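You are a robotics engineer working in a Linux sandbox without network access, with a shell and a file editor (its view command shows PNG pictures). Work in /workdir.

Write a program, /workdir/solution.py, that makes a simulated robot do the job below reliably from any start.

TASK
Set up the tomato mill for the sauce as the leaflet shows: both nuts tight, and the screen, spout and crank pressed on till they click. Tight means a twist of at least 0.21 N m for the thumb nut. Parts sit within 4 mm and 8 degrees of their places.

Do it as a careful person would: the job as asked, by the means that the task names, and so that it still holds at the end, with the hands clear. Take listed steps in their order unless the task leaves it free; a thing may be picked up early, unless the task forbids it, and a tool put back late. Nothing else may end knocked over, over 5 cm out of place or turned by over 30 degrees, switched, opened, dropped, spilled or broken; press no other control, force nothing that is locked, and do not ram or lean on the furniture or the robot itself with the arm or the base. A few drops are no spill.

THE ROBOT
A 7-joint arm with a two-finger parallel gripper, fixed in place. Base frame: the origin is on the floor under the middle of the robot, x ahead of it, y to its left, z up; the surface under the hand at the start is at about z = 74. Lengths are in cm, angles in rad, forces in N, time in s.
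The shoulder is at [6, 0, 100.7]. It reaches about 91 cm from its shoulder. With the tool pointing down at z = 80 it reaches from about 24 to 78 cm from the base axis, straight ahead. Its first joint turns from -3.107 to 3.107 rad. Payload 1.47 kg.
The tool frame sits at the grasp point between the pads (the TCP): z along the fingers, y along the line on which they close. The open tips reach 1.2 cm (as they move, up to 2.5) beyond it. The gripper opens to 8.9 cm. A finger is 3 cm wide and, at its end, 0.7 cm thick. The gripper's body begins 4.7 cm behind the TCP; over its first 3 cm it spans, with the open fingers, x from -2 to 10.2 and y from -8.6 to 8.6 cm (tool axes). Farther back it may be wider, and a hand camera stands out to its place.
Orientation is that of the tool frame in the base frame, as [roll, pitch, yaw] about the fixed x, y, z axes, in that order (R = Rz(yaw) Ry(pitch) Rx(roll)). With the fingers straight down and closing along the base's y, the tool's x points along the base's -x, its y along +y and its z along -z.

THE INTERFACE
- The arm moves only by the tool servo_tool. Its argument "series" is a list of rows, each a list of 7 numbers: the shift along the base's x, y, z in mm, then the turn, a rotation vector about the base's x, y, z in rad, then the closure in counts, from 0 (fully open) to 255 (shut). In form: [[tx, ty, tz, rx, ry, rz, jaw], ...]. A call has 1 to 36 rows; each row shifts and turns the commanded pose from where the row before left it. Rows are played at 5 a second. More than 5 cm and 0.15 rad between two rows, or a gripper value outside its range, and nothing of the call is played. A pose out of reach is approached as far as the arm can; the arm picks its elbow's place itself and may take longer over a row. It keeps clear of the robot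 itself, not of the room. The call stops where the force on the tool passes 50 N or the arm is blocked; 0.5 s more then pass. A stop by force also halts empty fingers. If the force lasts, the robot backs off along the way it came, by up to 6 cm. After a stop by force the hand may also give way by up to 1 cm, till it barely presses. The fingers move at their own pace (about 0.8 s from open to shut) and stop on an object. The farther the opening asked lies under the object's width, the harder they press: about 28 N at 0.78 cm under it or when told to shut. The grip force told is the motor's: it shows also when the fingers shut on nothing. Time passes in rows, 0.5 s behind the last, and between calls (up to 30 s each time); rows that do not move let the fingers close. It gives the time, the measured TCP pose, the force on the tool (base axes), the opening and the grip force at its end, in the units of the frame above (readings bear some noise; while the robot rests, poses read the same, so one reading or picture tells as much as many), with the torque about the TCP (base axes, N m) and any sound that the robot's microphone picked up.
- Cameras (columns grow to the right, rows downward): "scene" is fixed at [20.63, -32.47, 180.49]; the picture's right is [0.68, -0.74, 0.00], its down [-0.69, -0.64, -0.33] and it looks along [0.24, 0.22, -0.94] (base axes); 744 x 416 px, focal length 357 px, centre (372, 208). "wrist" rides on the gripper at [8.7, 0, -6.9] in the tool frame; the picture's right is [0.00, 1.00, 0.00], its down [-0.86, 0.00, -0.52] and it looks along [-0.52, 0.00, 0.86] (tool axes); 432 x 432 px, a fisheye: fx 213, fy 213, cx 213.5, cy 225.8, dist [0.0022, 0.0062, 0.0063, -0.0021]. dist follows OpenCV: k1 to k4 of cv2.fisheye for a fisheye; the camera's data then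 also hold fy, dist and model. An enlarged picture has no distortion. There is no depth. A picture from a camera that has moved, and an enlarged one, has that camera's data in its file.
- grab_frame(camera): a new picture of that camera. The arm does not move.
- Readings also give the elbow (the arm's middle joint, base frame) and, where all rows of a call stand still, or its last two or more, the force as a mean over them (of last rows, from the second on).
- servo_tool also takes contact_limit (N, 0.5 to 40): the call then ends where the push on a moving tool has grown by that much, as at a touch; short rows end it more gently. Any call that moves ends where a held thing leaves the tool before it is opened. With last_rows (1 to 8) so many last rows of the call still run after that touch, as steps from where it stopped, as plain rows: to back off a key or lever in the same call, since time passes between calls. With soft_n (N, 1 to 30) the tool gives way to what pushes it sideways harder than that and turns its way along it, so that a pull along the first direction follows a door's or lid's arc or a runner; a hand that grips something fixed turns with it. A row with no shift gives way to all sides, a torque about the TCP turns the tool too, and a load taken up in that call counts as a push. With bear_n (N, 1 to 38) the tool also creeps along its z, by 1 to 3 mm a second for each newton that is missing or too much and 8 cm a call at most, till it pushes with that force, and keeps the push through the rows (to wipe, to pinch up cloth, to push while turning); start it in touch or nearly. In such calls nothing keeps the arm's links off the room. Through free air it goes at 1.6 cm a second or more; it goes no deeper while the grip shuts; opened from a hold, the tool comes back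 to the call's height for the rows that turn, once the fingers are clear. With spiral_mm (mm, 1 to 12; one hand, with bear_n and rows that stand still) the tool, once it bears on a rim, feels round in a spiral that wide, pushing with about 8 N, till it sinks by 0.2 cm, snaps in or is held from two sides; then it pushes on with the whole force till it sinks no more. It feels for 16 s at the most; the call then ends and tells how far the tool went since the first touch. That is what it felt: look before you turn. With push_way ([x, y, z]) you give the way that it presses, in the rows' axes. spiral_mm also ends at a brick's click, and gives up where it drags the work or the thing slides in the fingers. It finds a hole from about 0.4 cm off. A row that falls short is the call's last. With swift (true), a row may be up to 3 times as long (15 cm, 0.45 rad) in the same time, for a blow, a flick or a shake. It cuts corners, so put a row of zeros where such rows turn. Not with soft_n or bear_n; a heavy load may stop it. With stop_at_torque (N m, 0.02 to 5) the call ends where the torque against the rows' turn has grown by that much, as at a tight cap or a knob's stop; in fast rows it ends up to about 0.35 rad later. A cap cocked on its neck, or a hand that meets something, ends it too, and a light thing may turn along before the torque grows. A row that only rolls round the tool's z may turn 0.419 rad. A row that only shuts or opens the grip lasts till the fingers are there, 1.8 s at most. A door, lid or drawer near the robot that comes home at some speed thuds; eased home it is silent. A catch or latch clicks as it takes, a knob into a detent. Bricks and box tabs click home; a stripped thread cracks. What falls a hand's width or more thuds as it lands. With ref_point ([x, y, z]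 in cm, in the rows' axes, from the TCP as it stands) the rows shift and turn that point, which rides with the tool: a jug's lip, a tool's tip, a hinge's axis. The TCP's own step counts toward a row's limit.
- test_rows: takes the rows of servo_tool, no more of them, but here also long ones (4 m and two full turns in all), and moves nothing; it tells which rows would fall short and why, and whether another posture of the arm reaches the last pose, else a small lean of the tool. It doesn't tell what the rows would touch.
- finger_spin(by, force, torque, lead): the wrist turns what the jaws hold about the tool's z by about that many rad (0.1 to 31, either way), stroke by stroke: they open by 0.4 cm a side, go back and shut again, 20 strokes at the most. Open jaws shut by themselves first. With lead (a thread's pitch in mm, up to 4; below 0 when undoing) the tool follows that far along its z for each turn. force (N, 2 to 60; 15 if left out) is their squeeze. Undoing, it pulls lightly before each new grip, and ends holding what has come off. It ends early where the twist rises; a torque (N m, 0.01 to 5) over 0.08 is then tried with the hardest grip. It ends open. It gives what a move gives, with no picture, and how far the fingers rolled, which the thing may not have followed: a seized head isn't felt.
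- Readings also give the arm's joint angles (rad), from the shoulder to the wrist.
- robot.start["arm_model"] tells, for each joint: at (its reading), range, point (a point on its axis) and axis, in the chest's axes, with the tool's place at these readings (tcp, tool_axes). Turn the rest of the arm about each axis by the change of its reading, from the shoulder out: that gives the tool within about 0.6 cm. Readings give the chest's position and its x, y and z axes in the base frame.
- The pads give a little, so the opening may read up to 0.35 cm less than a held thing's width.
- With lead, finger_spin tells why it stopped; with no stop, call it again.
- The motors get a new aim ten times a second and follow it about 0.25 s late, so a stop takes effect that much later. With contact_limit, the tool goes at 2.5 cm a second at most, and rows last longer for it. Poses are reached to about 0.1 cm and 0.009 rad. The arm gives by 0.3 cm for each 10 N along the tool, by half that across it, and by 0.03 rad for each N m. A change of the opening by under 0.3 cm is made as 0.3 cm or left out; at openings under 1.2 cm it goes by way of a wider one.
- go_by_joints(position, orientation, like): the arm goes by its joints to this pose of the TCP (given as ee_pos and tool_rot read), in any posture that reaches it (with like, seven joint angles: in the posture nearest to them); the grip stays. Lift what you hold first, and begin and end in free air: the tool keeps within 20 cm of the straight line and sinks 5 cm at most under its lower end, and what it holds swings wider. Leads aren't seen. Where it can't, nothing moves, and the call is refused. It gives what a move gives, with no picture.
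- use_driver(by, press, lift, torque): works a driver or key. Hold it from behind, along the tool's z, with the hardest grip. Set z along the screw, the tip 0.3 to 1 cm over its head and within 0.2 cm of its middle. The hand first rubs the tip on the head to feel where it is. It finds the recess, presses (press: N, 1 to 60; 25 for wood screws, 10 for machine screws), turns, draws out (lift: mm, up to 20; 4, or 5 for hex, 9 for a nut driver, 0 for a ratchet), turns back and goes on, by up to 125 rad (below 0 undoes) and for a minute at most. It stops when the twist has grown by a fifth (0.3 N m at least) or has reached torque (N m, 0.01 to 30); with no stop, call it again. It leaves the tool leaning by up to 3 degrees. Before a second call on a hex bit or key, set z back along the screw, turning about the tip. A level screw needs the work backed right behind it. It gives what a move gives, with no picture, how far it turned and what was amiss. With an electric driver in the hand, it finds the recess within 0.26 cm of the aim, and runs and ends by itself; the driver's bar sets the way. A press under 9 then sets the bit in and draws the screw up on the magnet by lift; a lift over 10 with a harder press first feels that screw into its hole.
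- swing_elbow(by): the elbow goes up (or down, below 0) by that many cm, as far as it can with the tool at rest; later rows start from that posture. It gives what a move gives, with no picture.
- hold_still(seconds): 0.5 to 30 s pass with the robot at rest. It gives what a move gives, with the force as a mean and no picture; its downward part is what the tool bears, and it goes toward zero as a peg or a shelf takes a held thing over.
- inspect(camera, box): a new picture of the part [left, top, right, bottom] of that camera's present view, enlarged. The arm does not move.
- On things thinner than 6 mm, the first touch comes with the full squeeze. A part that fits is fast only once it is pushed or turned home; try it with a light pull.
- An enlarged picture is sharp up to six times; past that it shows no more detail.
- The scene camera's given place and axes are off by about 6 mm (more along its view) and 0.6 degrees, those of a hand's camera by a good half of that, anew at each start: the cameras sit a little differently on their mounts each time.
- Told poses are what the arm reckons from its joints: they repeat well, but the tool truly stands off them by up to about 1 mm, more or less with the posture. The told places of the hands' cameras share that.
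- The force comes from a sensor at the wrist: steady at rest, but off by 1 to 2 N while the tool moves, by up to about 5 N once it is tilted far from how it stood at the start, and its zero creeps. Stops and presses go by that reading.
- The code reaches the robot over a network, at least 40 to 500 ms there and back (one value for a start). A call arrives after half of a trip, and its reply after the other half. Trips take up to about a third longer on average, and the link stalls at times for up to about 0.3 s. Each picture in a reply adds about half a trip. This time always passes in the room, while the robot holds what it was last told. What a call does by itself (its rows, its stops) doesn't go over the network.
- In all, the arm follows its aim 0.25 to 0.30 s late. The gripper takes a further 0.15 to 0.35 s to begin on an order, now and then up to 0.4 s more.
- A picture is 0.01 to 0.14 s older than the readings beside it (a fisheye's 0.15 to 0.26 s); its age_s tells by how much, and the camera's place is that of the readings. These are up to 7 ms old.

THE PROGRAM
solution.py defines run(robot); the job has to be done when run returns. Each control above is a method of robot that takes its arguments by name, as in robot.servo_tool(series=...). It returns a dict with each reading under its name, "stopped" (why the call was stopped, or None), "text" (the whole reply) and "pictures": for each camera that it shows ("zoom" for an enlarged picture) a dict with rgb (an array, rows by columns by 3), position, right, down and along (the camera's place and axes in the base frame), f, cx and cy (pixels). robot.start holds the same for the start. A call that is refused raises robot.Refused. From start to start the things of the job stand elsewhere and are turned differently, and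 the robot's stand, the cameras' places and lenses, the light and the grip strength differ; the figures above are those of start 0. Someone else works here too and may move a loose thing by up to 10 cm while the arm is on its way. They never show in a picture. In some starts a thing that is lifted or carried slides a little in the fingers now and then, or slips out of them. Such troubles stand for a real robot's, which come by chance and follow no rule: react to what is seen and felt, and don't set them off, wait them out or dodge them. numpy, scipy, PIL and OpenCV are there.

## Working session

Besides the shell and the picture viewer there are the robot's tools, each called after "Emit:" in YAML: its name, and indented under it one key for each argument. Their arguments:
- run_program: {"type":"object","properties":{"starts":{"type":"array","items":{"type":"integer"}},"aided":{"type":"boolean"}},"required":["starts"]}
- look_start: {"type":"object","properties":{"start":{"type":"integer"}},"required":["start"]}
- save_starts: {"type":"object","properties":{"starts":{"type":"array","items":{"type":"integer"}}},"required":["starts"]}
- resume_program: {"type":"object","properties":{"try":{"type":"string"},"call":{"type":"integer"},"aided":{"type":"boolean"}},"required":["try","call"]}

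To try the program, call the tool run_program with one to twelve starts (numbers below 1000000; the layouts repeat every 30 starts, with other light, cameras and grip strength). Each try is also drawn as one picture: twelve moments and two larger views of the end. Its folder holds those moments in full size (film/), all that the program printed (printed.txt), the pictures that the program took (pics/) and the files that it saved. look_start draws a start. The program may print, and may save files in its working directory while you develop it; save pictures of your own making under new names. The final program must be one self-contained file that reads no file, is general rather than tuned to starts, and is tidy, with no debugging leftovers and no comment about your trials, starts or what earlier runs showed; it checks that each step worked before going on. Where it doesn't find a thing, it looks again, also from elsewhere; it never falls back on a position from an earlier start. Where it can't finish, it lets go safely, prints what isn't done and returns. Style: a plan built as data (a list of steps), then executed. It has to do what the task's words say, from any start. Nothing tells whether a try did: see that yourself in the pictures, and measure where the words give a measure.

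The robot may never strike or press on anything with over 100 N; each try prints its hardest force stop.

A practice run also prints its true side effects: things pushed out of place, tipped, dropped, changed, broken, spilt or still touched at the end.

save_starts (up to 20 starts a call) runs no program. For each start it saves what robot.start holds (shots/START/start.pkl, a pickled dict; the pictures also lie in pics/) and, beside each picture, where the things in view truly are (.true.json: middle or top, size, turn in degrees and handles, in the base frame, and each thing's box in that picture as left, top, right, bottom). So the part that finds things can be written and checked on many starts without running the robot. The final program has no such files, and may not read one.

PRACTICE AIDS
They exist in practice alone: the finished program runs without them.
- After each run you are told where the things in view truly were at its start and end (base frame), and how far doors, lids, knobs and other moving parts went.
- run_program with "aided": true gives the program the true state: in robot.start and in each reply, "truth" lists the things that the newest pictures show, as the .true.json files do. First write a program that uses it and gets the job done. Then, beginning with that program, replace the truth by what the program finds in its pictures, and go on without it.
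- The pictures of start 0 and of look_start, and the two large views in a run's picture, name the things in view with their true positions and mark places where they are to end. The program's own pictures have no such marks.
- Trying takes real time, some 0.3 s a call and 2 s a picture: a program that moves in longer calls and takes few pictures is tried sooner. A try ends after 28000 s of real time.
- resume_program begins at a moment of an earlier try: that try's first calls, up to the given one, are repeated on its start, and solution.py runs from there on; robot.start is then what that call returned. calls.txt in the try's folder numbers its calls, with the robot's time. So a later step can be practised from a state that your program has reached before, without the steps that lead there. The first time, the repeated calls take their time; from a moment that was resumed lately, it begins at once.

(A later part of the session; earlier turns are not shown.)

```bash
cd /workdir/dev; cat src/3_see.py src/4_arm.py
```

```text
# ---------------------------------------------------------------- seeing

class Picture:
    """A picture with its camera's pose. `fix` corrects the told pose; `hand` is the hand's shape and pose."""

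    def __init__(self, data, fix, hand):
        self.rgb = data["rgb"].astype(np.float32)
        self.told = frame(data["position"], np.column_stack([data["right"], data["down"], data["along"]]))
        self.pose = self.told @ fix
        self.focus = np.array([data["f"], data.get("fy", data["f"])])
        self.centre = np.array([data["cx"], data["cy"]])
        self.dist = data.get("dist") if data.get("model") == "fisheye" else None
        self.size = np.array(self.rgb.shape[1::-1])
        self.hand = hand
        self.cache = {}

    @property
    def eye(self):
        return self.pose[:3, 3]

    def project(self, points):
        """Pixels of points in the base frame; those behind the camera land far outside."""
        local = (points - self.eye) @ self.pose[:3, :3]
        flat = local[..., :2] / np.maximum(local[..., 2:], 1e-3)
        if self.dist is not None:
            r = np.maximum(np.linalg.norm(flat, axis=-1, keepdims=True), 1e-9)
            angle = np.arctan(r)
            flat = flat / r * angle * np.polyval([*self.dist[::-1], 1], angle ** 2)
        return flat * self.focus + self.centre

    def holds(self, pixels, margin=3):
        return ((pixels > margin) & (pixels < self.size - 1 - margin)).all(-1)

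    def shows(self, points):
        """Whole pixels (rows, columns) of far points, and which of them are in view beside the hand."""
        if "free" not in self.cache:
            free = np.ones(self.rgb.shape[:2], np.uint8)
            shape, tool = self.hand
            for low, high in shape.blocks:
                corners = carry(tool, list(product(*np.linspace(low - 0.1, high + 0.1, 5).T)))
                corners = corners[(corners - self.eye) @ self.pose[:3, 2] > 1]
                if len(corners):
                    cv2.fillConvexPoly(free, cv2.convexHull(self.project(corners).astype(np.int32)), 0)
            v, u = np.indices(free.shape)
            lit = self.dist is None or np.hypot(u - self.centre[0], v - self.centre[1]) < 1.1 * self.focus[0]
            self.cache["free"] = (free > 0) & lit
        pixels = self.project(points)
        inside = self.holds(pixels)
        u, v = np.moveaxis(np.round(pixels * inside[..., None]).astype(int), -1, 0)
        return v, u, inside & self.cache["free"][v, u]

    def scale(self, point):
        """Pixels to the cm near that point."""
        u, v = across(unit(point - self.eye))
        a, b = self.project(point + 0.01 * np.array([u, v])) - self.project(point)
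        return 100 * np.sqrt(abs(a[0] * b[1] - a[1] * b[0]))

    def blurred(self, sigma):
        key = "blur", round(max(sigma, 0.7) * 3) / 3
        if key not in self.cache:
            self.cache[key] = cv2.GaussianBlur(self.rgb, (0, 0), key[1])
        return self.cache[key]

    def edge_map(self, sigma):
        """For eight directions, how surely an edge runs across that direction near each pixel."""
        key = "edges", round(2 * np.log2(max(sigma, 0.7))) / 2
        if key not in self.cache:
            sigma = 2 ** key[1]
            image = self.blurred(0.6 * sigma)
            gx, gy = (cv2.Sobel(image, -1, *d, ksize=1) * max(1, 0.5 * sigma) / 2 for d in ((1, 0), (0, 1)))
            light = image.mean(2) + 25
            maps = np.array([contrast(gx * np.cos(a) + gy * np.sin(a)) / light for a in np.arange(8) * np.pi / 8])
            maps = sureness(np.maximum(maps - 1.5 * np.roll(maps, 4, 0), 0)).astype(np.float32)
            self.cache[key] = np.array([cv2.GaussianBlur(m, (0, 0), 0.5 * sigma) - 0.6 * cv2.GaussianBlur(m, (0, 0), 4 * sigma)
                                        for m in maps])
        return self.cache[key]

    def outline(self, bodies, gap, screens=(), hand=True):
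        """The edge points of (kind, pose) bodies that nothing hides, and their normals in the picture."""
        points, tangents = [], []
        for body in bodies:
            kind, pose = body
            p, t = SHAPES[kind].edges(carry(inverse(pose), self.eye), gap)
            p, t = carry(pose, p), t @ pose[:3, :3].T
            covers = [(SHAPES[other[0]], other[1], 0.0) for other in (*bodies, *screens) if other is not body]
            seen = np.ones(len(p), bool)
            for shape, place, margin in covers + [(*self.hand, 0.1)] * hand:
                back = inverse(place)
                seen[seen] = ~shape.hides(carry(back, p[seen]), carry(back, self.eye), margin)
            points.append(p[seen])
            tangents.append(t[seen])
        points, tangents = np.vstack(points), np.vstack(tangents)
        along = unit(self.project(points + 0.01 * tangents) - self.project(points) + 1e-9)
        return points, along[:, ::-1] * (-1, 1)

    def edge_offsets(self, pixels, normals, reach):
        """The four strongest edges along each normal: how far off they lie and how sure they are."""
        image = self.blurred(reach / 12)
        steps = np.arange(-np.ceil(reach) - 1, np.ceil(reach) + 1.1, 0.5)
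        strip = 0
        for side in (-2, 0, 2):
            at = ((pixels + side * normals[:, ::-1] * (1, -1))[:, None] + steps[:, None] * normals[:, None]).astype(np.float32)
            strip = strip + cv2.remap(image, at, None, cv2.INTER_LINEAR, borderMode=cv2.BORDER_REPLICATE) / 3
        slope = contrast(strip[:, 2:] - strip[:, :-2])
        before, here, after = slope[:, :-2], slope[:, 1:-1], slope[:, 2:]
        peak = (here > before) & (here >= after)
        offsets = steps[2:-2] + peak * 0.25 * (after - before) / np.maximum(2 * here - before - after, 1e-6)
        strength = peak * here / (strip[:, 2:-2].mean(2) + 25)
        best = np.argsort(-strength, 1)[:, :4]
        return np.take_along_axis(offsets, best, 1), sureness(np.take_along_axis(strength, best, 1))


def contrast(change):
    """The size of a change of colour, with hue counting more than brightness."""
    grey = change.mean(-1)
    return np.sqrt(grey ** 2 + 6 * ((change - grey[..., None]) ** 2).mean(-1))


def sureness(strength):
    return strength ** 2 / (strength ** 2 + 0.04 ** 2)


@dataclass
class Match:
    """A fitted pose, the share of its edges that were met, and the camera's correction."""
    pose: np.ndarray
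    share: float
    fix: np.ndarray = field(default_factory=lambda: np.eye(4))


def fit(members, pose, pictures, slack, pivot=None, reaches=(0.3, 0.15, 0.08), screens=(), camera_slack=None):
    """Moves a rigid group of (kind, pose in the group) until its edges lie on those of the pictures.

    `slack` tells how far it may shift along and turn about the axes of `pivot`; with `camera_slack`
    the camera's mounting is fitted too.
    """
    pivot = frame(pose[:3, 3]) if pivot is None else pivot
    slack = np.r_[slack, np.zeros(6) if camera_slack is None else camera_slack]
    free = np.flatnonzero(slack)
    lenses = [picture.pose for picture in pictures]
    x, share = np.zeros(12), 0.0

    def moved(step):
        return pivot @ twist(step[:6]) @ inverse(pivot)

    for reach in reaches:
        rows, offsets, weights, widths, trust = [], [], [], [], []
        bodies = [(kind, moved(x) @ pose @ place) for kind, place in members]
        for picture, lens in zip(pictures, lenses):
            picture.pose = lens @ twist(x[6:])
            scale = picture.scale(bodies[0][1][:3, 3])
            points, normals = picture.outline(bodies, max(5 / scale, 0.1), screens)
            pixels = picture.project(points)
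            inside = picture.holds(pixels)
            if inside.sum() < 8:
                continue
            points, normals, pixels = points[inside], normals[inside], pixels[inside]
            motions = [(pivot if k < 6 else picture.pose, np.eye(6)[k % 6] * (1e-4 if k < 6 else -1e-4))
                       for k in free]
            rows.append(np.column_stack([((picture.project(carry(f @ twist(d) @ inverse(f), points)) - pixels) * normals).sum(1)
                                         for f, d in motions]) / 1e-4)
            width = np.clip(reach * scale, 2.5, 30)
            o, w = picture.edge_offsets(pixels, normals, width)
            offsets.append(o)
            weights.append(w)
            widths.append(np.full((len(o), 1), width))
            trust.append(np.full((len(o), 1), min(1.0, 16 / len(o)) / max(0.5, 0.02 * scale) ** 2))
        if not rows:
            break
        rows, offsets, weights, widths, trust = map(np.vstack, (rows, offsets, weights, widths, trust))
        step, prior = np.zeros(len(free)), 1 / slack[free] ** 2
        for narrow in (0.6, 0.5, 0.4, 0.3, 0.3, 0.25):
            sigma = np.maximum(widths * narrow, 0.9)
            belief = weights * np.exp(-0.5 * ((offsets - (rows @ step)[:, None]) / sigma) ** 2)
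            share = belief.max(1).mean()
            belief *= trust / (belief.sum(1, keepdims=True) + 0.15)
            step = np.linalg.solve(rows.T @ (rows * belief.sum(1, keepdims=True)) + np.diag(prior),
                                   rows.T @ (belief * offsets).sum(1) - prior * x[free])
        x[free] += step
    for picture, lens in zip(pictures, lenses):
        picture.pose = lens
    return Match(moved(x) @ pose, share, twist(x[6:]))


def scan(members, poses, shifts, pictures, grain, screens=(), count=90):
    """Edge scores, rows for the poses of a group and columns for shifts of them."""
    scores = np.zeros((len(poses), len(shifts)))
    middle = shifts.mean(0)
    length = sum(SHAPES[kind].length for kind, _ in members)
    for i, pose in enumerate(poses):
        total, seen = 0.0, 0.0
        bodies = [(kind, shifted(pose, middle) @ place) for kind, place in members]
        for picture in pictures:
            points, normals = picture.outline(bodies, length / count / 1.6, screens, hand=False)
            bins = np.round(np.arctan2(normals[:, 1], normals[:, 0]) * 8 / np.pi).astype(int) % 8
            v, u, inside = picture.shows(points + (shifts - middle)[:, None])
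            total = total + (picture.edge_map(grain * picture.scale(bodies[0][1][:3, 3]))[bins, v, u] * inside).sum(1)
            seen = seen + inside.sum(1)
        scores[i] = total / np.maximum(seen, 0.5 * count)
    return scores


def patch(centre, radius, step):
    """Level shifts on a grid that fill a disc."""
    line = np.arange(-(radius // step), radius // step + 1) * step
    grid = np.stack(np.meshgrid(line, line, [0.0]), -1).reshape(-1, 3)
    return grid[np.linalg.norm(grid, axis=1) <= radius + 1e-6] + (centre[0], centre[1], 0)


def spun(pose, angle, about=None):
    """The pose turned round the vertical through its origin or through that point."""
    pivot = frame(pose[:3, 3] if about is None else about)
    return pivot @ upright(0, 0, 0, angle) @ inverse(pivot) @ pose


def tints(picture):
    """Log brightness, red over green and green over blue, all measured against the table top."""
    if "tints" not in picture.cache:
        log = np.log(picture.blurred(1.0) + 6)
        values = np.dstack([log.mean(2), log[..., 0] - log[..., 1], log[..., 1] - log[..., 2]])
        top = patch(picture.eye, 45, 1.5) + TABLE * EZ
        v, u, inside = picture.shows(top[np.hypot(top[:, 0], top[:, 1]) > 42])
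        sample = values[v[inside], u[inside]] if inside.sum() > 30 else values.reshape(-1, 3)
        warm = sample[:, 1] + sample[:, 2]
        picture.cache["tints"] = values - np.median(sample[(warm >= np.percentile(warm, 40)) & (warm <= np.percentile(warm, 85))], 0)
    return picture.cache["tints"]


TINTS = {
    "white": lambda light, red, yellow: (light > 0.0) & (red + yellow < -0.25),
    "grey": lambda light, red, yellow: (light > -0.7) & (red + yellow < -0.2),
    "black": lambda light, red, yellow: (light < -0.15) & (red + yellow < -0.2),
    "beech": lambda light, red, yellow: (light > -0.1) & (red < -0.02) & (yellow > -0.2),
    "red": lambda light, red, yellow: red > 0.3,
}


def tinted(pictures, points, tint):
    """For each point, the share of its views that show the tint."""
    hits, views = 0.0, 0.0
    for picture in pictures:
        v, u, inside = picture.shows(points)
        hits = hits + (TINTS[tint](*np.moveaxis(tints(picture)[v, u], -1, 0)) & inside)
        views = views + inside
    return hits / np.maximum(views, 1)


def ring(r, z, count=6):
    a = np.arange(count) * 2 * np.pi / count
    return np.column_stack([r * np.cos(a), r * np.sin(a), np.full(count, z)])


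@dataclass
class Look:
    """How to search for a thing on the table: its tint at some of its points, and the search's grain."""
    tint: str
    spots: np.ndarray
    grain: float
    yaws: int = 1
    middle: tuple = ORIGIN
    height: float = 0.0
    share: float = 0.45


LOOKS = {
    "base": Look("white", np.array([(x, y, 1.2) for x in (8, 13, 19) for y in (-4, 0, 4)]), 0.7, 90, (9, 0, 0)),
    "housing": Look("grey", np.array([(x, y, -2.9) for x in (-1.5, 1.5) for y in (-6.6, -5, 5, 6.6)]), 0.4, 60, height=3.5),
    "rack": Look("red", np.array([(x, 4.55, 5.5) for x in (-4, -2, 0, 2, 4, 6)]), 0.6, 90),
    "rest": Look("beech", np.array([(x, y, 0.65) for x, y in ((-7, 3), (-4, 3), (-4, 0.5), (4, 3), (4, -3), (7, -3), (7, 3))]), 0.5, 72),
    "bowl": Look("grey", ring(2.0, 4.9), 0.3),
    "cup": Look("grey", ring(1.2, 4.9), 0.25),
    "hopper": Look("white", ring(4.0, 7.0), 0.3),
    "pusher": Look("beech", np.vstack([ring(1.6, 3.0), ring(0.4, 10.8, 3)]), 0.25),
    "nut": Look("black", ring(0.8, 2.0), 0.2),
}


def seek(kind, members, centre, radius, allowed, pictures, most=4):
    """The best distinct poses, with their scores, for a thing that stands at an allowed place round the centre."""
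    look = LOOKS[kind]
    step, middle = 1.1 * look.grain, np.array(look.middle, float)
    line = np.arange(-(radius // step), radius // step + 1) * step
    grid = np.stack(np.meshgrid(line + centre[0], line + centre[1], [0.0], indexing="ij"), -1)[:, :, 0]
    open_ground = allowed(grid)
    layers = {z: tinted(pictures, grid + (TABLE + look.height + z) * EZ, look.tint) for z in set(look.spots[:, 2])}
    tiles = np.add.outer(1000 * (np.arange(len(line)) // 22), np.arange(len(line)) // 22)
    leads = []
    for yaw in np.arange(look.yaws) * 2 * np.pi / look.yaws:
        stand = upright(0, 0, TABLE + look.height, yaw) @ frame(-middle)
        offsets = np.round(carry(stand, look.spots)[:, :2] / step).astype(int)
        colour = open_ground * np.mean([np.roll(layers[z], -offset, (0, 1)) for z, offset in zip(look.spots[:, 2], offsets)], 0)
        good = colour > 0.4
        leads += [(colour[chosen], stand, grid[chosen]) for chosen in (good & (tiles == tile) for tile in np.unique(tiles[good]))]
    found = []
    for colour, stand, places in sorted(leads, key=lambda lead: -lead[0].max())[:500]:
        scores = scan(members, [stand], places, pictures, look.grain)[0] * (0.5 + 0.5 * colour)
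        found.append((scores.max(), shifted(stand, places[scores.argmax()])))
    best = []
    for score, pose in sorted(found, key=lambda item: -item[0]):
        if len(best) < most and all(np.linalg.norm(carry(pose, middle) - carry(other, middle)) > 2
                                    or abs(wrap(heading(pose) - heading(other))) > 0.5 for _, other in best):
            best.append((score, pose))
    return best
# ---------------------------------------------------------------- the arm

class Trouble(Exception):
    """Something did not go as planned."""


class Chain:
    """The arm's kinematics, for choosing postures and for seeing ahead where the tool will pass."""

    def __init__(self, start):
        model = start["arm_model"]
        chest = frame(start["chest position"], np.transpose(start["chest axes"]))
        self.zero = np.array(model["at"])
        self.low, self.high = np.transpose(model["range"])
        self.points = carry(chest, model["point"])
        self.axes = unit(model["axis"]) @ chest[:3, :3].T
        self.tool = chest @ frame(model["tcp"], Rotation.from_matrix(np.transpose(model["tool_axes"])).as_matrix())
        self.shoulder = self.points[0]

    def forward(self, joints):
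        """The tool's pose, and a point and the direction of each joint's axis."""
        axes, place, lines = np.eye(3), np.zeros(3), []
        for point, axis, angle in zip(self.points, self.axes, joints - self.zero):
            lines.append((axes @ point + place, axes @ axis))
            axes = axes @ turn(axis * angle)
            place = lines[-1][0] - axes @ point
        return (frame(place, axes) @ self.tool, *np.swapaxes(lines, 0, 1))

    def solve(self, goal, seed=None, swing=0.0):
        """A posture that reaches the goal with room to spare, or None. `swing` sets the elbow aside."""
        out = goal[:3, 3] - 15 * goal[:3, 2] - self.shoulder
        joints = np.array([np.arctan2(out[1], out[0]), 0, swing, 1.7, 0, 1.3, 0] if seed is None else seed, float)
        rest = swing if seed is None else seed[2]
        for i in range(40):
            pose, points, axes = self.forward(joints)
            error = np.r_[(goal[:3, 3] - pose[:3, 3]) / 30, cv2.Rodrigues(goal[:3, :3] @ pose[:3, :3].T)[0].ravel()]
            if i > 5 and np.linalg.norm(error) < 1e-3:
                joints[6] = wrap(joints[6])
                inside = ((joints > self.low + 0.15) & (joints < self.high - 0.15)).all()
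                return joints if inside and joints[3] > 0.6 else None
            slopes = np.vstack([np.cross(axes, pose[:3, 3] - points).T / 30, axes.T])
            back = slopes.T @ np.linalg.inv(slopes @ slopes.T + 1e-3 * np.eye(6))
            wish = np.array([0, 0, rest - joints[2], 0, -0.2 * joints[4], 0, 0]) * (i < 8)
            step = back @ (error - slopes @ wish) + wish
            joints += step / max(1, abs(step[:6]).max() / 0.5)
            joints[:6] = np.clip(joints[:6], self.low[:6], self.high[:6])
        return None

    def follow(self, goals):
        """Postures for poses that the tool is to pass on short straight ways, or None."""
        for swing in (0.0, 0.6, -0.6):
            postures = [self.solve(goals[0], swing=swing)]
            for goal in goals[1:]:
                if postures[-1] is not None:
                    postures.append(self.solve(goal, postures[-1]))
            if postures[-1] is not None and np.ptp(postures, axis=0).max() < 1.5:
                return postures
        return None


class Arm:
    """The robot's controls in terms of poses. `aim` is the commanded pose, `tool` the measured one."""

    def __init__(self, robot):
        self.robot, self.chain = robot, Chain(robot.start)
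        self.counts, self.clicks = 0, 0
        self.aim = self.note(robot.start).copy()

    def note(self, reply):
        self.reply = reply
        self.tool = frame(reply["ee_pos"], Rotation.from_euler("xyz", reply["tool_rot"]).as_matrix())
        self.joints, self.width = np.array(reply["joint angles"]), reply["gripper_width"]
        self.force, self.torque = np.array(reply["force"]), np.array(reply["torque"])
        self.clicks += "click" in reply["text"]
        return self.tool

    def play(self, rows, **limits):
        """Plays rows of (shift, turn) that all go one way; tells whether they ran to their end."""
        series = [[*map(float, 10 * row[:3]), *map(float, row[3:]), self.counts] for row in rows]
        self.note(self.robot.servo_tool(series=series, **limits))
        way = np.sum(rows, 0)
        if self.reply["stopped"] and "contact_limit" in limits:
            way = way * ((self.tool - self.aim)[:3, 3] @ way[:3]) / (way[:3] @ way[:3])
        self.aim = frame(self.aim[:3, 3] + way[:3], turn(way[3:]) @ self.aim[:3, :3])
        if set(limits) - {"contact_limit"} or (self.reply["stopped"] and not limits):
            self.aim = self.tool
        return not self.reply["stopped"]

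    def line(self, goal, pace=2.0, **limits):
        """Goes straight to the goal, `pace` cm a row; tells whether it got there."""
        way = np.r_[goal[:3, 3] - self.aim[:3, 3], turn_of(goal[:3, :3] @ self.aim[:3, :3].T)]
        count = int(max(np.linalg.norm(way[:3]) / pace, np.linalg.norm(way[3:]) / 0.1)) + 1
        return all(self.play([way / count] * min(36, count - done), **limits) for done in range(0, count, 36))

    def set_jaws(self, width):
        """The opening for the next rows."""
        self.counts = int(np.clip(round((WIDEST - width) / 0.035), 0, 255))

    def jaws(self, width):
        self.set_jaws(width)
        self.play([np.zeros(6)])

    def swing(self, goal, posture):
        """Goes by the joints."""
        axes = goal[:3, :3]
        angles = np.arctan2(axes[2, 1], axes[2, 2]), -np.arcsin(np.clip(axes[2, 0], -1, 1)), heading(goal)
        self.note(self.robot.go_by_joints(position=goal[:3, 3].tolist(), orientation=list(map(float, angles)),
                                          like=posture.tolist()))
        self.aim = self.tool if self.reply["stopped"] else goal
        return not self.reply["stopped"]

    def rest(self):
        self.note(self.robot.hold_still(seconds=0.5))


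class Camera:
    """The camera on the hand. `fix` is how its true mounting differs from the told one."""

    def __init__(self, arm):
        self.arm, self.fix = arm, np.eye(4)
        self.lens = self.wide()
        self.told = inverse(arm.tool) @ self.lens.told

    @property
    def mount(self):
        return self.told @ self.fix

    def developed(self, data):
        return Picture(data, self.fix, (hand_shape(self.arm.width), self.arm.tool))

    def wide(self):
        return self.developed(self.arm.robot.grab_frame(camera="wrist")["pictures"]["wrist"])

    def zoom(self, points, margin=0.6):
        """An enlarged picture of the points and of `margin` cm round them."""
        view = copy(self.lens)
        view.pose = self.arm.tool @ self.mount
        pixels = np.clip(view.project(points), 0, view.size)
        low, high = pixels.min(0), pixels.max(0)
        half = np.clip((high - low).max() / 2 + margin * view.scale(points.mean(0)), view.size[0] / 12, 0.4 * view.size[0])
        middle = np.clip((low + high) / 2, half, view.size - half)
        box = [int(v) for v in (*(middle - half), *(middle + half))]
        return self.developed(self.arm.robot.inspect(camera="wrist", box=box)["pictures"]["zoom"])
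```

```bash
cd /workdir/dev; cat src/5_bench.py src/6_survey.py
```

```text
# ---------------------------------------------------------------- the bench

DOWN = np.diag([1.0, -1.0, -1.0])
OVER_LOOSE_THINGS = TABLE + 13


def kind_of(name):
    return name.split()[-1]


class Bench:
    """Knows where the things are and takes the hand about among them."""

    def __init__(self, robot):
        self.arm = Arm(robot)
        self.camera = Camera(self.arm)
        self.poses = {}
        self.held, self.in_hand = None, None

    def bodies(self, without=()):
        return [(kind_of(name), pose) for name, pose in self.poses.items() if name not in without]

    def cloud(self, without=()):
        return np.vstack([np.empty((0, 3))] + [carry(pose, SKINS[kind]) for kind, pose in self.bodies(without)])

    def azimuth(self, point):
        out = point - self.arm.chain.shoulder
        return np.arctan2(out[1], out[0])

    def load(self):
        """Points on the fingertips and on what they hold, in the tool frame."""
        tips = np.array([(0, 0, tip_reach(self.arm.width))])
        return np.vstack([tips, carry(self.in_hand, SKINS[kind_of(self.held)][::5])]) if self.held else tips

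    def raised(self, tool, level):
        """The pose lifted till all of its load is over the level, and drawn in till the arm reaches it."""
        rise = max(0.0, level - carry(tool, self.load())[:, 2].min())
        inward = -turn(EZ * self.azimuth(tool[:3, 3])) @ EX
        return [shifted(tool, rise * EZ + draw * inward) for draw in (0, 2, 4, 7, 10, 14, -3, -6)] if rise > 0.3 else []

    def travel(self, goal, posture):
        """Goes by the joints, over raised waypoints where the direct way is not clear."""
        arm, cloud, load = self.arm, self.cloud([self.held]), self.load()
        tree = cKDTree(cloud)

        def room(tool):
            return min(hand_room(tool, arm.width, cloud), tree.query(carry(tool, load), distance_upper_bound=3)[0].min())

        def least_room(route):
            least = 3.0
            for (a, first), (b, last) in zip(route, route[1:]):
                count = int(abs(last - first).max() / 0.15 + np.linalg.norm(b[:3, 3] - a[:3, 3]) / 3) + 2
                for joints in np.linspace(first, last, count + 1)[1:-1]:
                    tool = arm.chain.forward(joints)[0]
                    ends = np.linalg.norm(tool[:2, 3] - [arm.tool[:2, 3], goal[:2, 3]], axis=1)
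                    floor = OVER_LOOSE_THINGS - 2 - 2 * max(0.0, 8 - ends.min())
                    least = min(least, room(tool), carry(tool, load)[:, 2].min() - floor + 2)
            return least

        def waypoint(tool, seed, level):
            options = ((pose, arm.chain.solve(pose, seed)) for pose in self.raised(tool, level))
            return next(([option] for option in options if option[1] is not None and abs(option[1][6] - seed[6]) < 1.5), [])

        wanted, tried = min(2.0, 0.8 * room(arm.tool), 0.8 * room(goal)), []
        for level in (0, *(OVER_LOOSE_THINGS + np.arange(1, 32, 5))):
            route = [(arm.tool, arm.joints), *waypoint(arm.tool, arm.joints, level), *waypoint(goal, posture, level),
                     (goal, posture)]
            tried.append((least_room(route), route))
            if tried[-1][0] >= wanted:
                break
        least, route = max(tried, key=lambda item: item[0])
        if least < min(0.5, wanted):
            raise Trouble("no clear way for the hand")
        for (a, first), (b, last) in zip(route, route[1:]):
            legs = int(max(abs(last - first)[:6].max() / 1.2, abs(last[6] - first[6]) / 3.0)) + 1
            for joints in np.linspace(first, last, legs + 1)[1:]:
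                if not arm.swing(b if np.allclose(joints, last) else arm.chain.forward(joints)[0], joints):
                    raise Trouble(f"the arm was stopped on its way: {arm.reply['stopped']}")

    def vantage(self, point, distance, yaw, tilt=0.0):
        """The tool pose from which the camera, on the side `yaw` of the hand, looks at the point.
        With a tilt of 0 the tool is upright, with 0.54 the camera looks straight down."""
        axes = turn(EZ * yaw) @ turn(EY * -tilt) @ DOWN
        mount = self.camera.mount
        return frame(point - axes @ (mount[:3, 3] + distance * mount[:3, 2]), axes)

    def visit(self, tools):
        """Goes to the first of the poses that is in reach and in free air; tells whether there was one."""
        cloud = self.cloud([self.held])
        for tool in tools:
            postures = self.arm.chain.follow([tool])
            if postures and hand_room(tool, self.arm.width, cloud) > 2.5:
                self.travel(tool, postures[0])
                self.arm.rest()
                return True
        return False
# ---------------------------------------------------------------- finding the things

ALONE = np.eye(4)
LEVEL = np.array([1, 1, 0.05, 0, 0, 0.1])


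def group(name):
    """The thing with all that lies on it, as (kind, pose in the group)."""
    return [(kind_of(name), ALONE), *CRADLED.get(name, {}).items()]


def calibrate(bench, pose):
    """Fits the base and the camera's mounting together to pictures from all round."""
    pictures = []
    for side, x, distance, tilt in ((-2.4, 0, 26, 0), (-1.4, 20, 32, 0.45), (-0.5, -2, 30, -0.1), (0.5, 18, 28, 0),
                                    (1.4, -2, 32, 0.45), (2.4, 14, 34, 0)):
        point = carry(pose, (x, 0, 3))
        if bench.visit(bench.vantage(point, distance + more, bench.azimuth(point) + side, tilt) for more in (0, 4, -4)):
            pictures.append(bench.camera.zoom(carry(pose, SKINS["base"])))
    match = fit(group("base"), pose, pictures, (1, 1, 0.02, 0.001, 0.001, 0.05), reaches=(0.9, 0.6, 0.4, 0.25, 0.15, 0.1, 0.08),
                camera_slack=(0.4, 0.4, 0.4, 0.008, 0.008, 0.008))
    if len(pictures) < 4 or match.share < 0.5:
        return False
    bench.camera.fix = bench.camera.fix @ match.fix
    bench.poses.update(base=match.pose, leaflet=match.pose @ LEAFLET)
    return True


def find_base(bench):
    shoulder = bench.arm.chain.shoulder

    def in_reach(places):
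        return abs(np.linalg.norm(places[..., :2] - shoulder[:2], axis=-1) - 55) < 25

    for azimuth in (None, 0.3, -0.5, 1.1, -1.3, 1.9):
        if azimuth is not None:
            point = np.r_[shoulder[:2], TABLE] + 42 * turn(EZ * azimuth) @ EX
            bench.visit([bench.vantage(point, 48, azimuth, 0.54)])
        for score, pose in seek("base", group("base"), shoulder, 90, in_reach, [bench.camera.wide()], most=2):
            middle = carry(pose, (9, 0, 3))
            views = (bench.vantage(middle, 42, bench.azimuth(middle) + side, 0.3) for side in (-1.5, 1.5, 0))
            if score < 0.15 or not bench.visit(views):
                continue
            match = fit(group("base"), pose, [bench.camera.zoom(carry(pose, SKINS["base"]), 3.0)],
                        (2, 2, 0.3, 0.005, 0.005, 0.1), reaches=(2.0, 1.5, 1.0, 0.7, 0.5, 0.3, 0.2))
            if match.share > 0.45:
                bench.poses.update(base=match.pose, leaflet=match.pose @ LEAFLET)
                if calibrate(bench, upright(*match.pose[:2, 3], TABLE, heading(match.pose))):
                    return
    raise Trouble("the mill's base was not found")


def free_ground(bench, without=()):
    """Tells which places lie on the work area and are not taken by a known thing."""
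    taken = cKDTree(bench.cloud(without)[:, :2])
    back = inverse(bench.poses["base"])

    def allowed(places):
        x, y, _ = np.moveaxis(carry(back, places), -1, 0)
        free = (abs(x - 4) < 60) & (abs(y) < 34)
        free[free] = taken.query(places[free][:, :2], distance_upper_bound=1.0)[0] > 0.9
        return free
    return allowed


def overview(bench, points, sides, distance=44):
    """Wide pictures straight down on the points."""
    return [bench.camera.wide() for point in points
            if bench.visit(bench.vantage(point, distance, bench.azimuth(point) + side, 0.5) for side in sides)]


def settle(bench, name, pose):
    bench.poses[name] = pose
    bench.poses.update({part: pose @ place for part, place in CRADLED.get(name, {}).items()})


def confirm(bench, name, pose):
    """Takes a close look at a place where the thing may stand; records it if it does."""
    kind, members = kind_of(name), group(name)
    points = carry(pose, np.vstack([carry(place, SKINS[member]) for member, place in members]))
    middle = points.mean(0)
    views = (bench.vantage(middle, distance, bench.azimuth(middle) + side, tilt)
             for distance, side, tilt in product((32, 38), (1.2, -1.2, 0), (0.25, 0.55)))
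    if not bench.visit(views):
        return False
    picture = bench.camera.zoom(points, 2.0)
    poses = [pose, spun(pose, np.pi)] if kind == "housing" else [pose]
    match = max((fit(members, guess, [picture], LEVEL, reaches=(0.9, 0.6, 0.4, 0.25, 0.15), screens=bench.bodies([name]))
                 for guess in poses), key=lambda match: match.share)
    if match.share > LOOKS[kind].share:
        settle(bench, name, match.pose)
    return match.share > LOOKS[kind].share


def search(bench, names, centre, radius, pictures):
    """Finds what it can of the named things in the pictures; returns the names of the others."""
    missing = []
    for name in names:
        leads = seek(kind_of(name), group(name), centre, radius, free_ground(bench), pictures)
        if not any(score > 0.12 and confirm(bench, name, pose) for score, pose in leads):
            missing.append(name)
    return missing


def survey(bench, names):
    """Finds the named things anywhere on the work area, from other sides if need be."""
    base = bench.poses["base"]
    for sides, stations in (((0, 0.5, -0.5), ((-30, -8), (3, -8), (36, -8))),
                            ((1.6, -1.6), ((-36, 5), (-14, -14), (20, -14), (42, 0))),
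                            ((-1.6, 1.6), ((-42, -10), (-22, 10), (3, -16), (36, 8)))):
        pictures = overview(bench, carry(base, [(x, y, 0) for x, y in stations]), sides)
        names = search(bench, names, carry(base, (4, 0, 0)), 68, pictures)
        if not names:
            return
    raise Trouble("not found: " + ", ".join(names))
```

```bash
cd /workdir/dev; cat src/7_grip.py src/8_work.py src/9_dbg.py; cat x1.py x2.py x3.py build.py
```

```text
# ---------------------------------------------------------------- choosing grips

@dataclass
class Grip:
    """The tool's pose in the part's frame, the width held, the opening to come with, and how much it is shunned."""
    tool: np.ndarray
    width: float
    opening: float
    cost: float


def grips(point, width, depths, spare=1.6, pitches=(0,), rolls=(0,), yaw=0.0, cost=0.0, back_cost=0.0):
    """Grips from above that close along the part's y, with the tips `depth` past the point.
    The camera is on the side of +x, or, at `back_cost`, on the other."""
    found = []
    for depth, pitch, roll, back in product(depths, pitches, rolls, (0, 1)):
        axes = turn(EZ * yaw) @ turn(EX * roll) @ turn(EY * pitch) @ DOWN @ turn(EZ * np.pi * back)
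        found.append(Grip(frame(np.add(point, (depth - tip_reach(width)) * axes[:, 2]), axes), width, min(width + spare, WIDEST),
                          cost + back * back_cost + 2 * abs(depth - depths[0]) + 3 * abs(pitch)))
    return found


LEANS = (0, 0.2, -0.2, 0.4, -0.4)
GRIPS = {
    "bowl": grips((0, 4.21, 4.96), 0.58, (2.0,), 2.4, LEANS[:3]),
    "cup": grips((0, 0, 4.96), 5.6, (2.2,), 1.8, LEANS[:3]) + grips((0, 2.4, 4.96), 0.8, (2.0,), 1.6, cost=2),
    "housing": grips(ORIGIN, 5.8, (0.9,), 1.8, LEANS[:3], (0, 0.15, -0.15)),
    "nut": grips((0, 0, 2), 2.6, (1.4, 1.1), 1.8, LEANS),
    "worm": grips((3.9, 0, 0), 4.66, (0.9, 0.6), 1.6, LEANS[:3], back_cost=2),
    "screen": grips((1.6, 0, 0), 6.8, (1.0, 0.7), 1.6, LEANS[:3], back_cost=2),
    "spout": [grip for x in (2.1, 2.6) for grip in grips((x, 0, 0), 3.6, (0.7, 0.45, 0.2), 1.4, LEANS, back_cost=2)],
    "bush": grips((-0.8, 0, 0), 2.2, (0.42,), 1.4, yaw=np.pi, back_cost=2),
    "crank": [grip for lean, down in ((1.05, 3.5), (0.92, 3.8), (0.79, 4.15))
              for grip in grips((-1.58, 0, -down), 0.44, (0.7,), 1.2, (-lean,), yaw=np.pi / 2, cost=-3 * lean)],
    "hopper": grips((0, 5.72, 7.4), 0.56, (1.6,), 1.8, LEANS[:3]),
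    "pusher": grips((0, 0, 10.8), 2.38, (2.8,), 2.0, LEANS[:3]),
}
SPINS = {"bowl": EZ, "cup": EZ, "nut": EZ, "hopper": EZ, "pusher": EZ, "worm": EX, "screen": EX, "spout": EX, "bush": EX}


@dataclass
class Stance:
    """A tool pose at work, the poses that lead to it, the first of them first, and the postures for those."""
    path: list
    postures: list
    cost: float


def lean_of(tool):
    return np.arccos(np.clip(-tool[2, 2], -1, 1))


def backed(tool, distance):
    return shifted(tool, -distance * tool[:3, 2])


def spins_of(kind, pose):
    """The poses that look the same as this one."""
    if kind not in SPINS:
        return [pose]
    if SPINS[kind] is EZ:
        return [pose @ upright(0, 0, 0, yaw) for yaw in np.arange(24) * np.pi / 12]
    level = np.arctan2(-pose[2, 1], pose[2, 2])
    return [pose @ frame(axes=turn(EX * (level + roll))) for roll in np.arange(-6, 7) * 0.1]


def best_stance(bench, paths, width, cloud, most=np.inf):
    """Of the tool paths, the one with the best mix of upright hand, room and easy posture."""
    best = Stance([], [], most)
    for cost, path in sorted(((4 * lean_of(path[-1]) ** 2, path) for path in paths), key=lambda item: item[0]):
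        if cost >= best.cost:
            break
        near = cloud[np.linalg.norm(cloud - path[-1][:3, 3], axis=1) < 32]
        room = min(hand_room(tool, width, near, 2.0) for tool in path[::-1])
        cost += 0.5 / max(room, 0.01) - 0.25
        postures = room > 0.08 and cost < best.cost and bench.arm.chain.follow([path[0], path[-1]])
        if postures:
            joints = postures[-1]
            cost += 0.5 * abs(joints[2]) + 0.05 * joints[6] ** 2 + 2 * max(0.0, 0.9 - joints[3])
            if cost < best.cost:
                best = Stance(path, postures, cost)
    return best if best.path else None


def approach(tool):
    """The way down to a grip, from where the part is seen well."""
    rise = max(7.0, (OVER_LOOSE_THINGS + 2 - tool[2, 3]) / max(-tool[2, 2], 0.75))
    return [backed(tool, distance) for distance in (rise, 4.0, 1.5, 0.0)]
# ---------------------------------------------------------------- the work

@dataclass
class Step:
    """Puts a part at `seat` in its parent's frame, along `way`, from `run` cm off; at `sight` cm it is aimed afresh."""
    part: str
    parent: str
    seat: tuple
    way: np.ndarray
    run: float
    sight: float
    mate: object
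    short: float = 0.0


class Fitter:
    """Carries out one step."""

    def __init__(self, bench, step):
        self.bench, self.arm, self.camera, self.step = bench, bench.arm, bench.camera, step
        self.name, self.kind = step.part, kind_of(step.part)
        self.parent = bench.poses[step.parent]
        self.grip = None

    @property
    def seat(self):
        return self.parent @ frame(self.step.seat)

    @property
    def way(self):
        return self.parent[:3, :3] @ self.step.way

    @property
    def part(self):
        return self.arm.tool @ self.bench.in_hand

    @property
    def left(self):
        """How far the held part still is from its seat."""
        return (self.seat[:3, 3] - self.part[:3, 3]) @ self.way

    def placing(self, in_hand, width, most=np.inf):
        """The best stance for seating the part as it lies in the hand."""
        step = self.step
        paths = [[shifted(seat @ inverse(in_hand), -self.way * distance) for distance in (step.run, step.sight, step.short)]
                 for seat in spins_of(self.kind, self.seat)]
        return best_stance(self.bench, paths, width + 0.8, self.bench.cloud([self.name]), most)

    def choose(self):
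        """The grip that suits both picking and seating, and the stance for picking."""
        best, least, cloud = None, np.inf, self.bench.cloud()
        for grip in sorted(GRIPS[self.kind], key=lambda grip: grip.cost):
            paths = [approach(pose @ grip.tool) for pose in spins_of(self.kind, self.bench.poses[self.name])]
            pick = best_stance(self.bench, paths, grip.opening, cloud, least - grip.cost)
            place = pick and self.placing(inverse(grip.tool), grip.width, least - grip.cost - pick.cost)
            if place:
                best, least = (grip, pick), grip.cost + pick.cost + place.cost
        if best is None:
            raise Trouble(f"no grip on the {self.name} is in reach")
        return best

    def points(self, kind, pose):
        return carry(pose, SKINS[kind][::3])

    def spot(self):
        """Measures the part where it lies; tells whether it is there."""
        bench, pose = self.bench, self.bench.poses[self.name]
        self.arm.rest()
        picture = self.camera.zoom(self.points(self.kind, pose), 1.2)
        lying = SPINS.get(self.kind) is not EZ and self.kind != "housing"
        slack = (0.5, 0.3, 0.05, 0.01, 0.01, 0.03) if lying else (0.5, 0.5, 0.03, 0, 0, 0.05)
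        rolls = np.arange(6) * np.pi / 3 if self.kind == "worm" else [0]
        match = max((fit(group(self.name), pose @ frame(axes=turn(EX * roll)), [picture], np.add(slack, (0, 0, 0, len(rolls) > 1, 0, 0)),
                         upright(*pose[:3, 3], heading(pose)), (0.6, 0.35, 0.2, 0.1, 0.06), bench.bodies([self.name])) for roll in rolls),
                    key=lambda match: match.share)
        if match.share > 0.4:
            bench.poses[self.name] = match.pose
        return match.share > 0.4

    def pick(self):
        bench, arm = self.bench, self.arm
        self.grip, stance = self.choose()
        bench.travel(stance.path[0], stance.postures[0])
        if not self.spot():
            raise Trouble(f"the {self.name} is not where it was")
        pose = bench.poses[self.name]
        tool = self.lined_up(stance.path[-1] @ inverse(self.grip.tool), pose) @ self.grip.tool
        arm.set_jaws(self.grip.opening)
        if not (arm.line(backed(tool, 4.5)) and arm.line(tool, 0.5, contact_limit=6)):
            raise Trouble(f"the hand met something on its way to the {self.name}")
        arm.jaws(0)
        if abs(arm.width - self.grip.width) > 0.5:
            raise Trouble(f"the {self.name} is not between the fingers")
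        bench.held, bench.in_hand = self.name, inverse(tool) @ pose
        arm.line(shifted(tool, 1.5 * unit(EZ - tool[:3, 2])), 0.5)
        arm.line(shifted(tool, 6 * unit(EZ - tool[:3, 2])), 1.5)

    def lined_up(self, pose, target):
        """The target pose, spun about the part's own axis so as to be nearest to `pose`."""
        if self.kind not in SPINS:
            return target
        have, want = pose[:3, :3] @ SPINS[self.kind], target[:3, :3] @ SPINS[self.kind]
        return frame(target[:3, 3], turn(unit(cross(have, want) + 1e-12) * np.arccos(np.clip(have @ want, -1, 1))) @ pose[:3, :3])

    def aim_at(self, distance):
        """The tool pose that holds the part that far from its seat."""
        return shifted(self.lined_up(self.part, self.seat), -distance * self.way) @ inverse(self.bench.in_hand)

    def measure_held(self, picture):
        bench, tool = self.bench, self.arm.tool
        match = fit(group(self.name), self.part, [picture], (0.2, 0.03, 0.2, 0.02, 0.08, 0.02), tool @ frame((0, 0, 1.2)),
                    (0.4, 0.25, 0.15, 0.08, 0.06), bench.bodies([self.name]))
        bench.in_hand = inverse(tool) @ match.pose
        return match.share

    def sight(self):
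        """Measures the held part and its seat from where the hand stands."""
        bench = self.bench
        self.arm.rest()
        if self.measure_held(self.camera.zoom(self.points(self.kind, self.part))) < 0.3:
            raise Trouble(f"the {self.name} is not seen in the hand")
        parent = self.step.parent
        points = self.points(kind_of(parent), self.parent)
        picture = self.camera.zoom(points[np.linalg.norm(points - self.seat[:3, 3], axis=1) < 11])
        match = fit(group(parent), self.parent, [picture], (0.08, 0.08, 0.05, 0.003, 0.003, 0.004), frame(self.seat[:3, 3]),
                    (0.25, 0.15, 0.08, 0.06), [*bench.bodies([self.name, parent]), (self.kind, self.part)])
        if match.share > 0.35:
            self.parent = match.pose

    def bring(self):
        bench, arm, step = self.bench, self.arm, self.step
        stance = self.placing(bench.in_hand, arm.width)
        if stance is None:
            raise Trouble(f"the {self.name} cannot be brought to its seat in this grip")
        bench.travel(stance.path[0], stance.postures[0])
        self.sight()
        if step.run > step.sight:
            arm.line(self.aim_at(step.run))
            if not arm.line(self.aim_at(step.sight), 0.5, contact_limit=6):
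                raise Trouble(f"the {self.name} met something before its seat")
            self.sight()
        arm.line(self.aim_at(step.sight))

    def slide(self, distance, force):
        """Goes on along the way till the part is that far from its seat or the force has grown so much."""
        return self.arm.line(self.aim_at(distance), 0.2, contact_limit=force)

    def let_go(self):
        bench, arm = self.bench, self.arm
        bench.poses[self.name] = self.lined_up(self.part, shifted(self.seat, -max(self.left, 0) * self.way))
        arm.jaws(arm.width + 1.0)
        bench.held = None
        arm.line(backed(arm.aim, 4.0), 1.0)
        arm.set_jaws(WIDEST)
        arm.line(backed(arm.aim, 3.0))

    def set_down(self):
        self.slide(-0.4, 4)
        if self.left > 0.25:
            raise Trouble(f"the {self.name} does not go down on its seat")
        self.let_go()

    def do(self):
        self.pick()
        self.bring()
        self.step.mate(self)


PLAN = [
    Step("bowl", "base", (8.7, 0, 1.4), -EZ, 2.5, 2.5, Fitter.set_down),
    Step("cup", "base", (18.3, 0, 1.4), -EZ, 2.5, 2.5, Fitter.set_down),
    Step("housing", "base", (0, 0, 12.5), -EZ, 4.0, 4.0, Fitter.set_down),
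    Step("far nut", "base", (0, 5.8, 9.58), -EZ, 6.0, 2.4, Fitter.set_down),
    Step("near nut", "base", (0, -5.8, 9.58), -EZ, 6.0, 2.4, Fitter.set_down),
    Step("worm", "housing", (-3.9, 0, 0), -EX, 16.5, 9.2, Fitter.set_down, 5.8),
    Step("screen", "housing", (2.5, 0, 0), -EX, 12.0, 2.6, Fitter.set_down),
    Step("spout", "screen", (10.9, 0, 0), -EX, 3.0, 3.0, Fitter.set_down),
    Step("bush", "housing", (-6.95, 0, 0), EX, 5.8, 5.8, Fitter.set_down),
    Step("crank", "housing", (-9.1, 0, 0), EX, 3.0, 3.0, Fitter.set_down),
    Step("hopper", "housing", (0, 0, 3.6), -EZ, 3.2, 3.2, Fitter.set_down),
    Step("pusher", "hopper", (0, 0, -0.6), -EZ, 9.5, 3.6, Fitter.set_down),
]
LOOSE = ["hopper", "rack", "bowl", "cup", "rest", "housing", "pusher", "far nut", "near nut"]
# ---- debug harness
import pickle, time, sys, os
np.set_printoptions(precision=2, suppress=True, linewidth=200)
LOG = []
def log(*a):
    s = ' '.join(f'{x:.3f}' if isinstance(x, (float, np.floating)) else str(x) for x in a)
    with open('log.txt', 'a') as f: f.write(s + '\n')

class Spy:
    def __init__(s, robot, n=0):
        s.r = robot; s.start = robot.start; s.Refused = robot.Refused; s.n = n; s.t0 = time.time(); s.truth = None
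    def __getattr__(s, name):
        f = getattr(s.r, name)
        def call(**k):
            try: r = f(**k)
            except Exception as e:
                log('  REFUSED', name, str(e)[:300]); raise
            s.n += 1
            if 'truth' in r: s.truth = r['truth']
            if name not in ('inspect', 'grab_frame', 'test_rows'):
                known = ('time_s','ee_pos','tool_rot','force:','torque','gripper_width','grasp_force','joint angles','elbow','chest','joints allow','truth')
                extra = [l for l in r['text'].split('\n') if l.strip() and not l.startswith(known)]
                kk = {a: b for a, b in k.items() if a not in ('series', 'position', 'orientation', 'like')}
                d = np.sum(k['series'], 0)[:3] / 10 if 'series' in k else ''
                log(f"  #{s.n} {name[:5]} t{r['time_s']:.0f} r{time.time()-s.t0:.0f}", d, kk or '', np.array(r['ee_pos']), 'F', np.round(r['force'], 1), 'T', np.array(r['torque']), 'w', r['gripper_width'], r['grasp_force'],
                    np.array(r['joint angles']) if name == 'go_by_joints' else '', ' | '.join(extra)[:400])
            return r
        return call

def pose_str(p): return f"{p[:3,3]} yaw {np.degrees(heading(p)):.1f}"

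def draw(pic, bodies, screens=(), col=(0, 255, 0), im=None, k=1):
    if im is None:
        im = np.ascontiguousarray(pic.rgb[:, :, ::-1].astype(np.uint8))
        if k != 1: im = cv2.resize(im, None, fx=k, fy=k, interpolation=cv2.INTER_CUBIC)
    if bodies:
        pts, _ = pic.outline(bodies, max(0.08, 5 / pic.scale(bodies[0][1][:3, 3])), screens)
        px = pic.project(pts)
        for u, v in px[pic.holds(px)]: cv2.circle(im, (int(round(((u + .5) * k - .5) * 16)), int(round(((v + .5) * k - .5) * 16))), 11, col, -1, cv2.LINE_AA, 4)
    return im

_fit = fit
NFIT = [0]
def fit(members, pose, pictures, slack, pivot=None, reaches=(0.3, 0.15, 0.08), screens=(), camera_slack=None):
    t = time.time()
    m = _fit(members, pose, pictures, slack, pivot, reaches, screens, camera_slack)
    if QUIET: return m
    NFIT[0] += 1
    pv = frame(pose[:3, 3]) if pivot is None else pivot
    d = twist_of(inverse(pv) @ m.pose @ inverse(pose) @ pv)
    log(f' fit{NFIT[0]}', '+'.join(k for k, _ in members), f'share {m.share:.2f}', pose_str(m.pose), 'moved', d[:3], np.degrees(d[3:]), ('fix ' + str(twist_of(m.fix).round(4).tolist())) if camera_slack is not None else '', f'{time.time()-t:.1f}s')
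    os.makedirs('fits', exist_ok=True)
    ims = []
    for p in pictures[:4]:
        keep = p.pose; p.pose = keep @ m.fix
        im = draw(p, [(k, m.pose @ pl) for k, pl in members], screens); p.pose = keep
        cv2.putText(im, f'{NFIT[0]} {members[0][0]} {m.share:.2f}', (3, 14), 0, .5, (0, 255, 255), 1); ims.append(im)
    pk = [dict({k: v for k, v in vars(p).items() if k not in ('rgb', 'cache', 'hand')}, jpg=cv2.imencode('.jpg', p.rgb.astype(np.uint8), [1, 97, cv2.IMWRITE_JPEG_SAMPLING_FACTOR, cv2.IMWRITE_JPEG_SAMPLING_FACTOR_444])[1], blocks=p.hand[0].blocks, tool=p.hand[1]) for p in pictures]
    pickle.dump(dict(members=members, pose=pose, pictures=pk, slack=slack, pivot=pivot, reaches=reaches, screens=screens, camera_slack=camera_slack, out=m.pose, share=m.share, fix=m.fix), open(f'fits/{NFIT[0]:03d}.pkl', 'wb'))
    if ims: cv2.imwrite(f'fits/{NFIT[0]:03d}.jpg', np.hstack(ims), [1, 88])
    return m
QUIET = False

def save_state(b, tag):
    r = b.arm.robot; b.arm.robot = None; cache = b.camera.lens.cache; b.camera.lens.cache = {}; rep = b.arm.reply
    b.arm.reply = {k: v for k, v in rep.items() if k not in ('pictures', 'truth')}
    lens = {k: v for k, v in vars(b.camera.lens).items() if k not in ('hand',)}
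    st = dict(n=r.n, bench={k: v for k, v in vars(b).items() if k not in ('arm', 'camera')}, arm={k: v for k, v in vars(b.arm).items() if k != 'chain'},
              chain=vars(b.arm.chain), cam={k: v for k, v in vars(b.camera).items() if k not in ('arm', 'lens')}, lens=lens)
    pickle.dump(st, open(f'state_{tag}.pkl', 'wb'))
    b.arm.robot = r; b.arm.reply = rep
    log(f'== state {tag} at call {r.n}')

def load_state(robot, path):
    st = pickle.load(open(path, 'rb'))
    def make(cls, d):
        o = cls.__new__(cls); vars(o).update(d); return o
    b = make(Bench, st['bench']); b.arm = make(Arm, st['arm']); b.arm.chain = make(Chain, st['chain'])
    b.camera = make(Camera, st['cam']); b.camera.arm = b.arm; b.camera.lens = make(Picture, st['lens'])
    b.arm.robot = Spy(robot, st['n']) if robot is not None else None
    return b

def snap(b, tag, points=None):
    p = b.camera.wide() if points is None else b.camera.zoom(points)
    cv2.imwrite(f'{tag}.jpg', np.hstack([draw(p, []), draw(p, [(k, q) for k, q in b.bodies([b.held]) if k != 'leaflet'] + ([(kind_of(b.held), b.arm.tool @ b.in_hand)] if b.held else []))]))

def load_fit(path):
    d = pickle.load(open(path, 'rb')); ps = []
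    for k in d['pictures']:
        p = Picture.__new__(Picture); vars(p).update(k); p.rgb = cv2.imdecode(k['jpg'], 1).astype(np.float32); p.cache = {}
        sh = Shape(); sh.blocks = k['blocks']; p.hand = (sh, k['tool']); ps.append(p)
    d['pictures'] = ps
    return d
def run(robot):
    robot = Spy(robot); b = Bench(robot)
    find_base(b)
    survey(b, LOOSE)
    for k, p in b.poses.items(): log(k, pose_str(p))
    save_state(b, 0)
    for i, step in enumerate(PLAN[:3]):
        log('== step', step.part)
        Fitter(b, step).do()
        save_state(b, i + 1)
def run(robot):
    b = load_state(robot, '/workdir/runs/008_start0/state_3.pkl'); arm = b.arm
    P = np.array([36., 6, 74])
    t = frame(P + 8 * EZ, turn(EZ * 1.5) @ DOWN)
    b.travel(t, arm.chain.follow([t])[0])
    for w in (8.88, 5.0, 2.5, 0.0):
        arm.jaws(w)
        arm.line(frame(P + (tip_reach(arm.width) + .5) * EZ, t[:3, :3]))
        arm.line(frame(P + (tip_reach(arm.width) - .8) * EZ, t[:3, :3]), 0.05, contact_limit=2)
        arm.rest()
        log('TOUCH', arm.width, arm.tool[2, 3] - 74, tip_reach(arm.width), arm.force)
        arm.line(frame(P + 4 * EZ, t[:3, :3]))
    arm.line(t); arm.jaws(WIDEST)
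    f = Fitter(b, PLAN[3]); f.pick(); f.bring()
    save_state(b, 'a')
    f.slide(-0.4, 4); log('left', f.left)
    snap(b, 'on', f.points('nut', f.part) + np.array([[0,0,0]]))
    save_state(b, 'b')
    for by in (0.5, 1.0, 3.0):
        arm.note(arm.robot.finger_spin(by=by, lead=1.0, force=15)); log(pose_str(arm.tool), arm.joints)
        snap(b, f'spin{by}', f.points('nut', f.part))
def run(robot):
    robot = Spy(robot); b = Bench(robot); arm = b.arm
    find_base(b); base = b.poses['base']
    pics = []; P = carry(base, (0, -5.8, 11)); az = b.azimuth(P)
    for side in (-2.7, -1.57, -0.44, 0.44, 1.57, 2.7):
        t = frame(P + 4.5 * EZ, turn(EZ * (az + side)) @ DOWN)
        b.travel(t, arm.chain.follow([t])[0]); arm.rest()
        pics.append(b.camera.zoom(np.array([P - EZ]), 3.5))
    arm.jaws(0); arm.rest()
    f = b.camera.zoom(carry(arm.tool, [(0, 0, 1.0)]), 2.5)
    fit(group('base'), base, pics + [f], (.2, .2, .1, .002, .002, .005), frame(P), camera_slack=(.2, .2, .2, .001, .001, .001))
    save_state(b, 0)
import glob,sys,re
def source(final=False,extra=None):
    t='\n\n'.join(open(f).read().rstrip('\n')+'\n' for f in sorted(glob.glob('/workdir/dev/src/[0-8]*.py')))
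    if final: return ''.join(l for l in t.splitlines(True) if '#DBG' not in l)
    for f in sorted(glob.glob('/workdir/dev/src/9*.py')): t+='\n\n'+open(f).read()
    if extra: t+='\n\n'+open(extra).read()
    return t
def nodebug(): return source(final=True)
if __name__=='__main__':
    a=sys.argv[1:]
    t=source(final='final' in a,extra=next((x for x in a if x.endswith('.py')),None))
    compile(t,'solution.py','exec'); open('/workdir/solution.py','w').write(t); open("/workdir/dev/sol.py","w").write(source())
```

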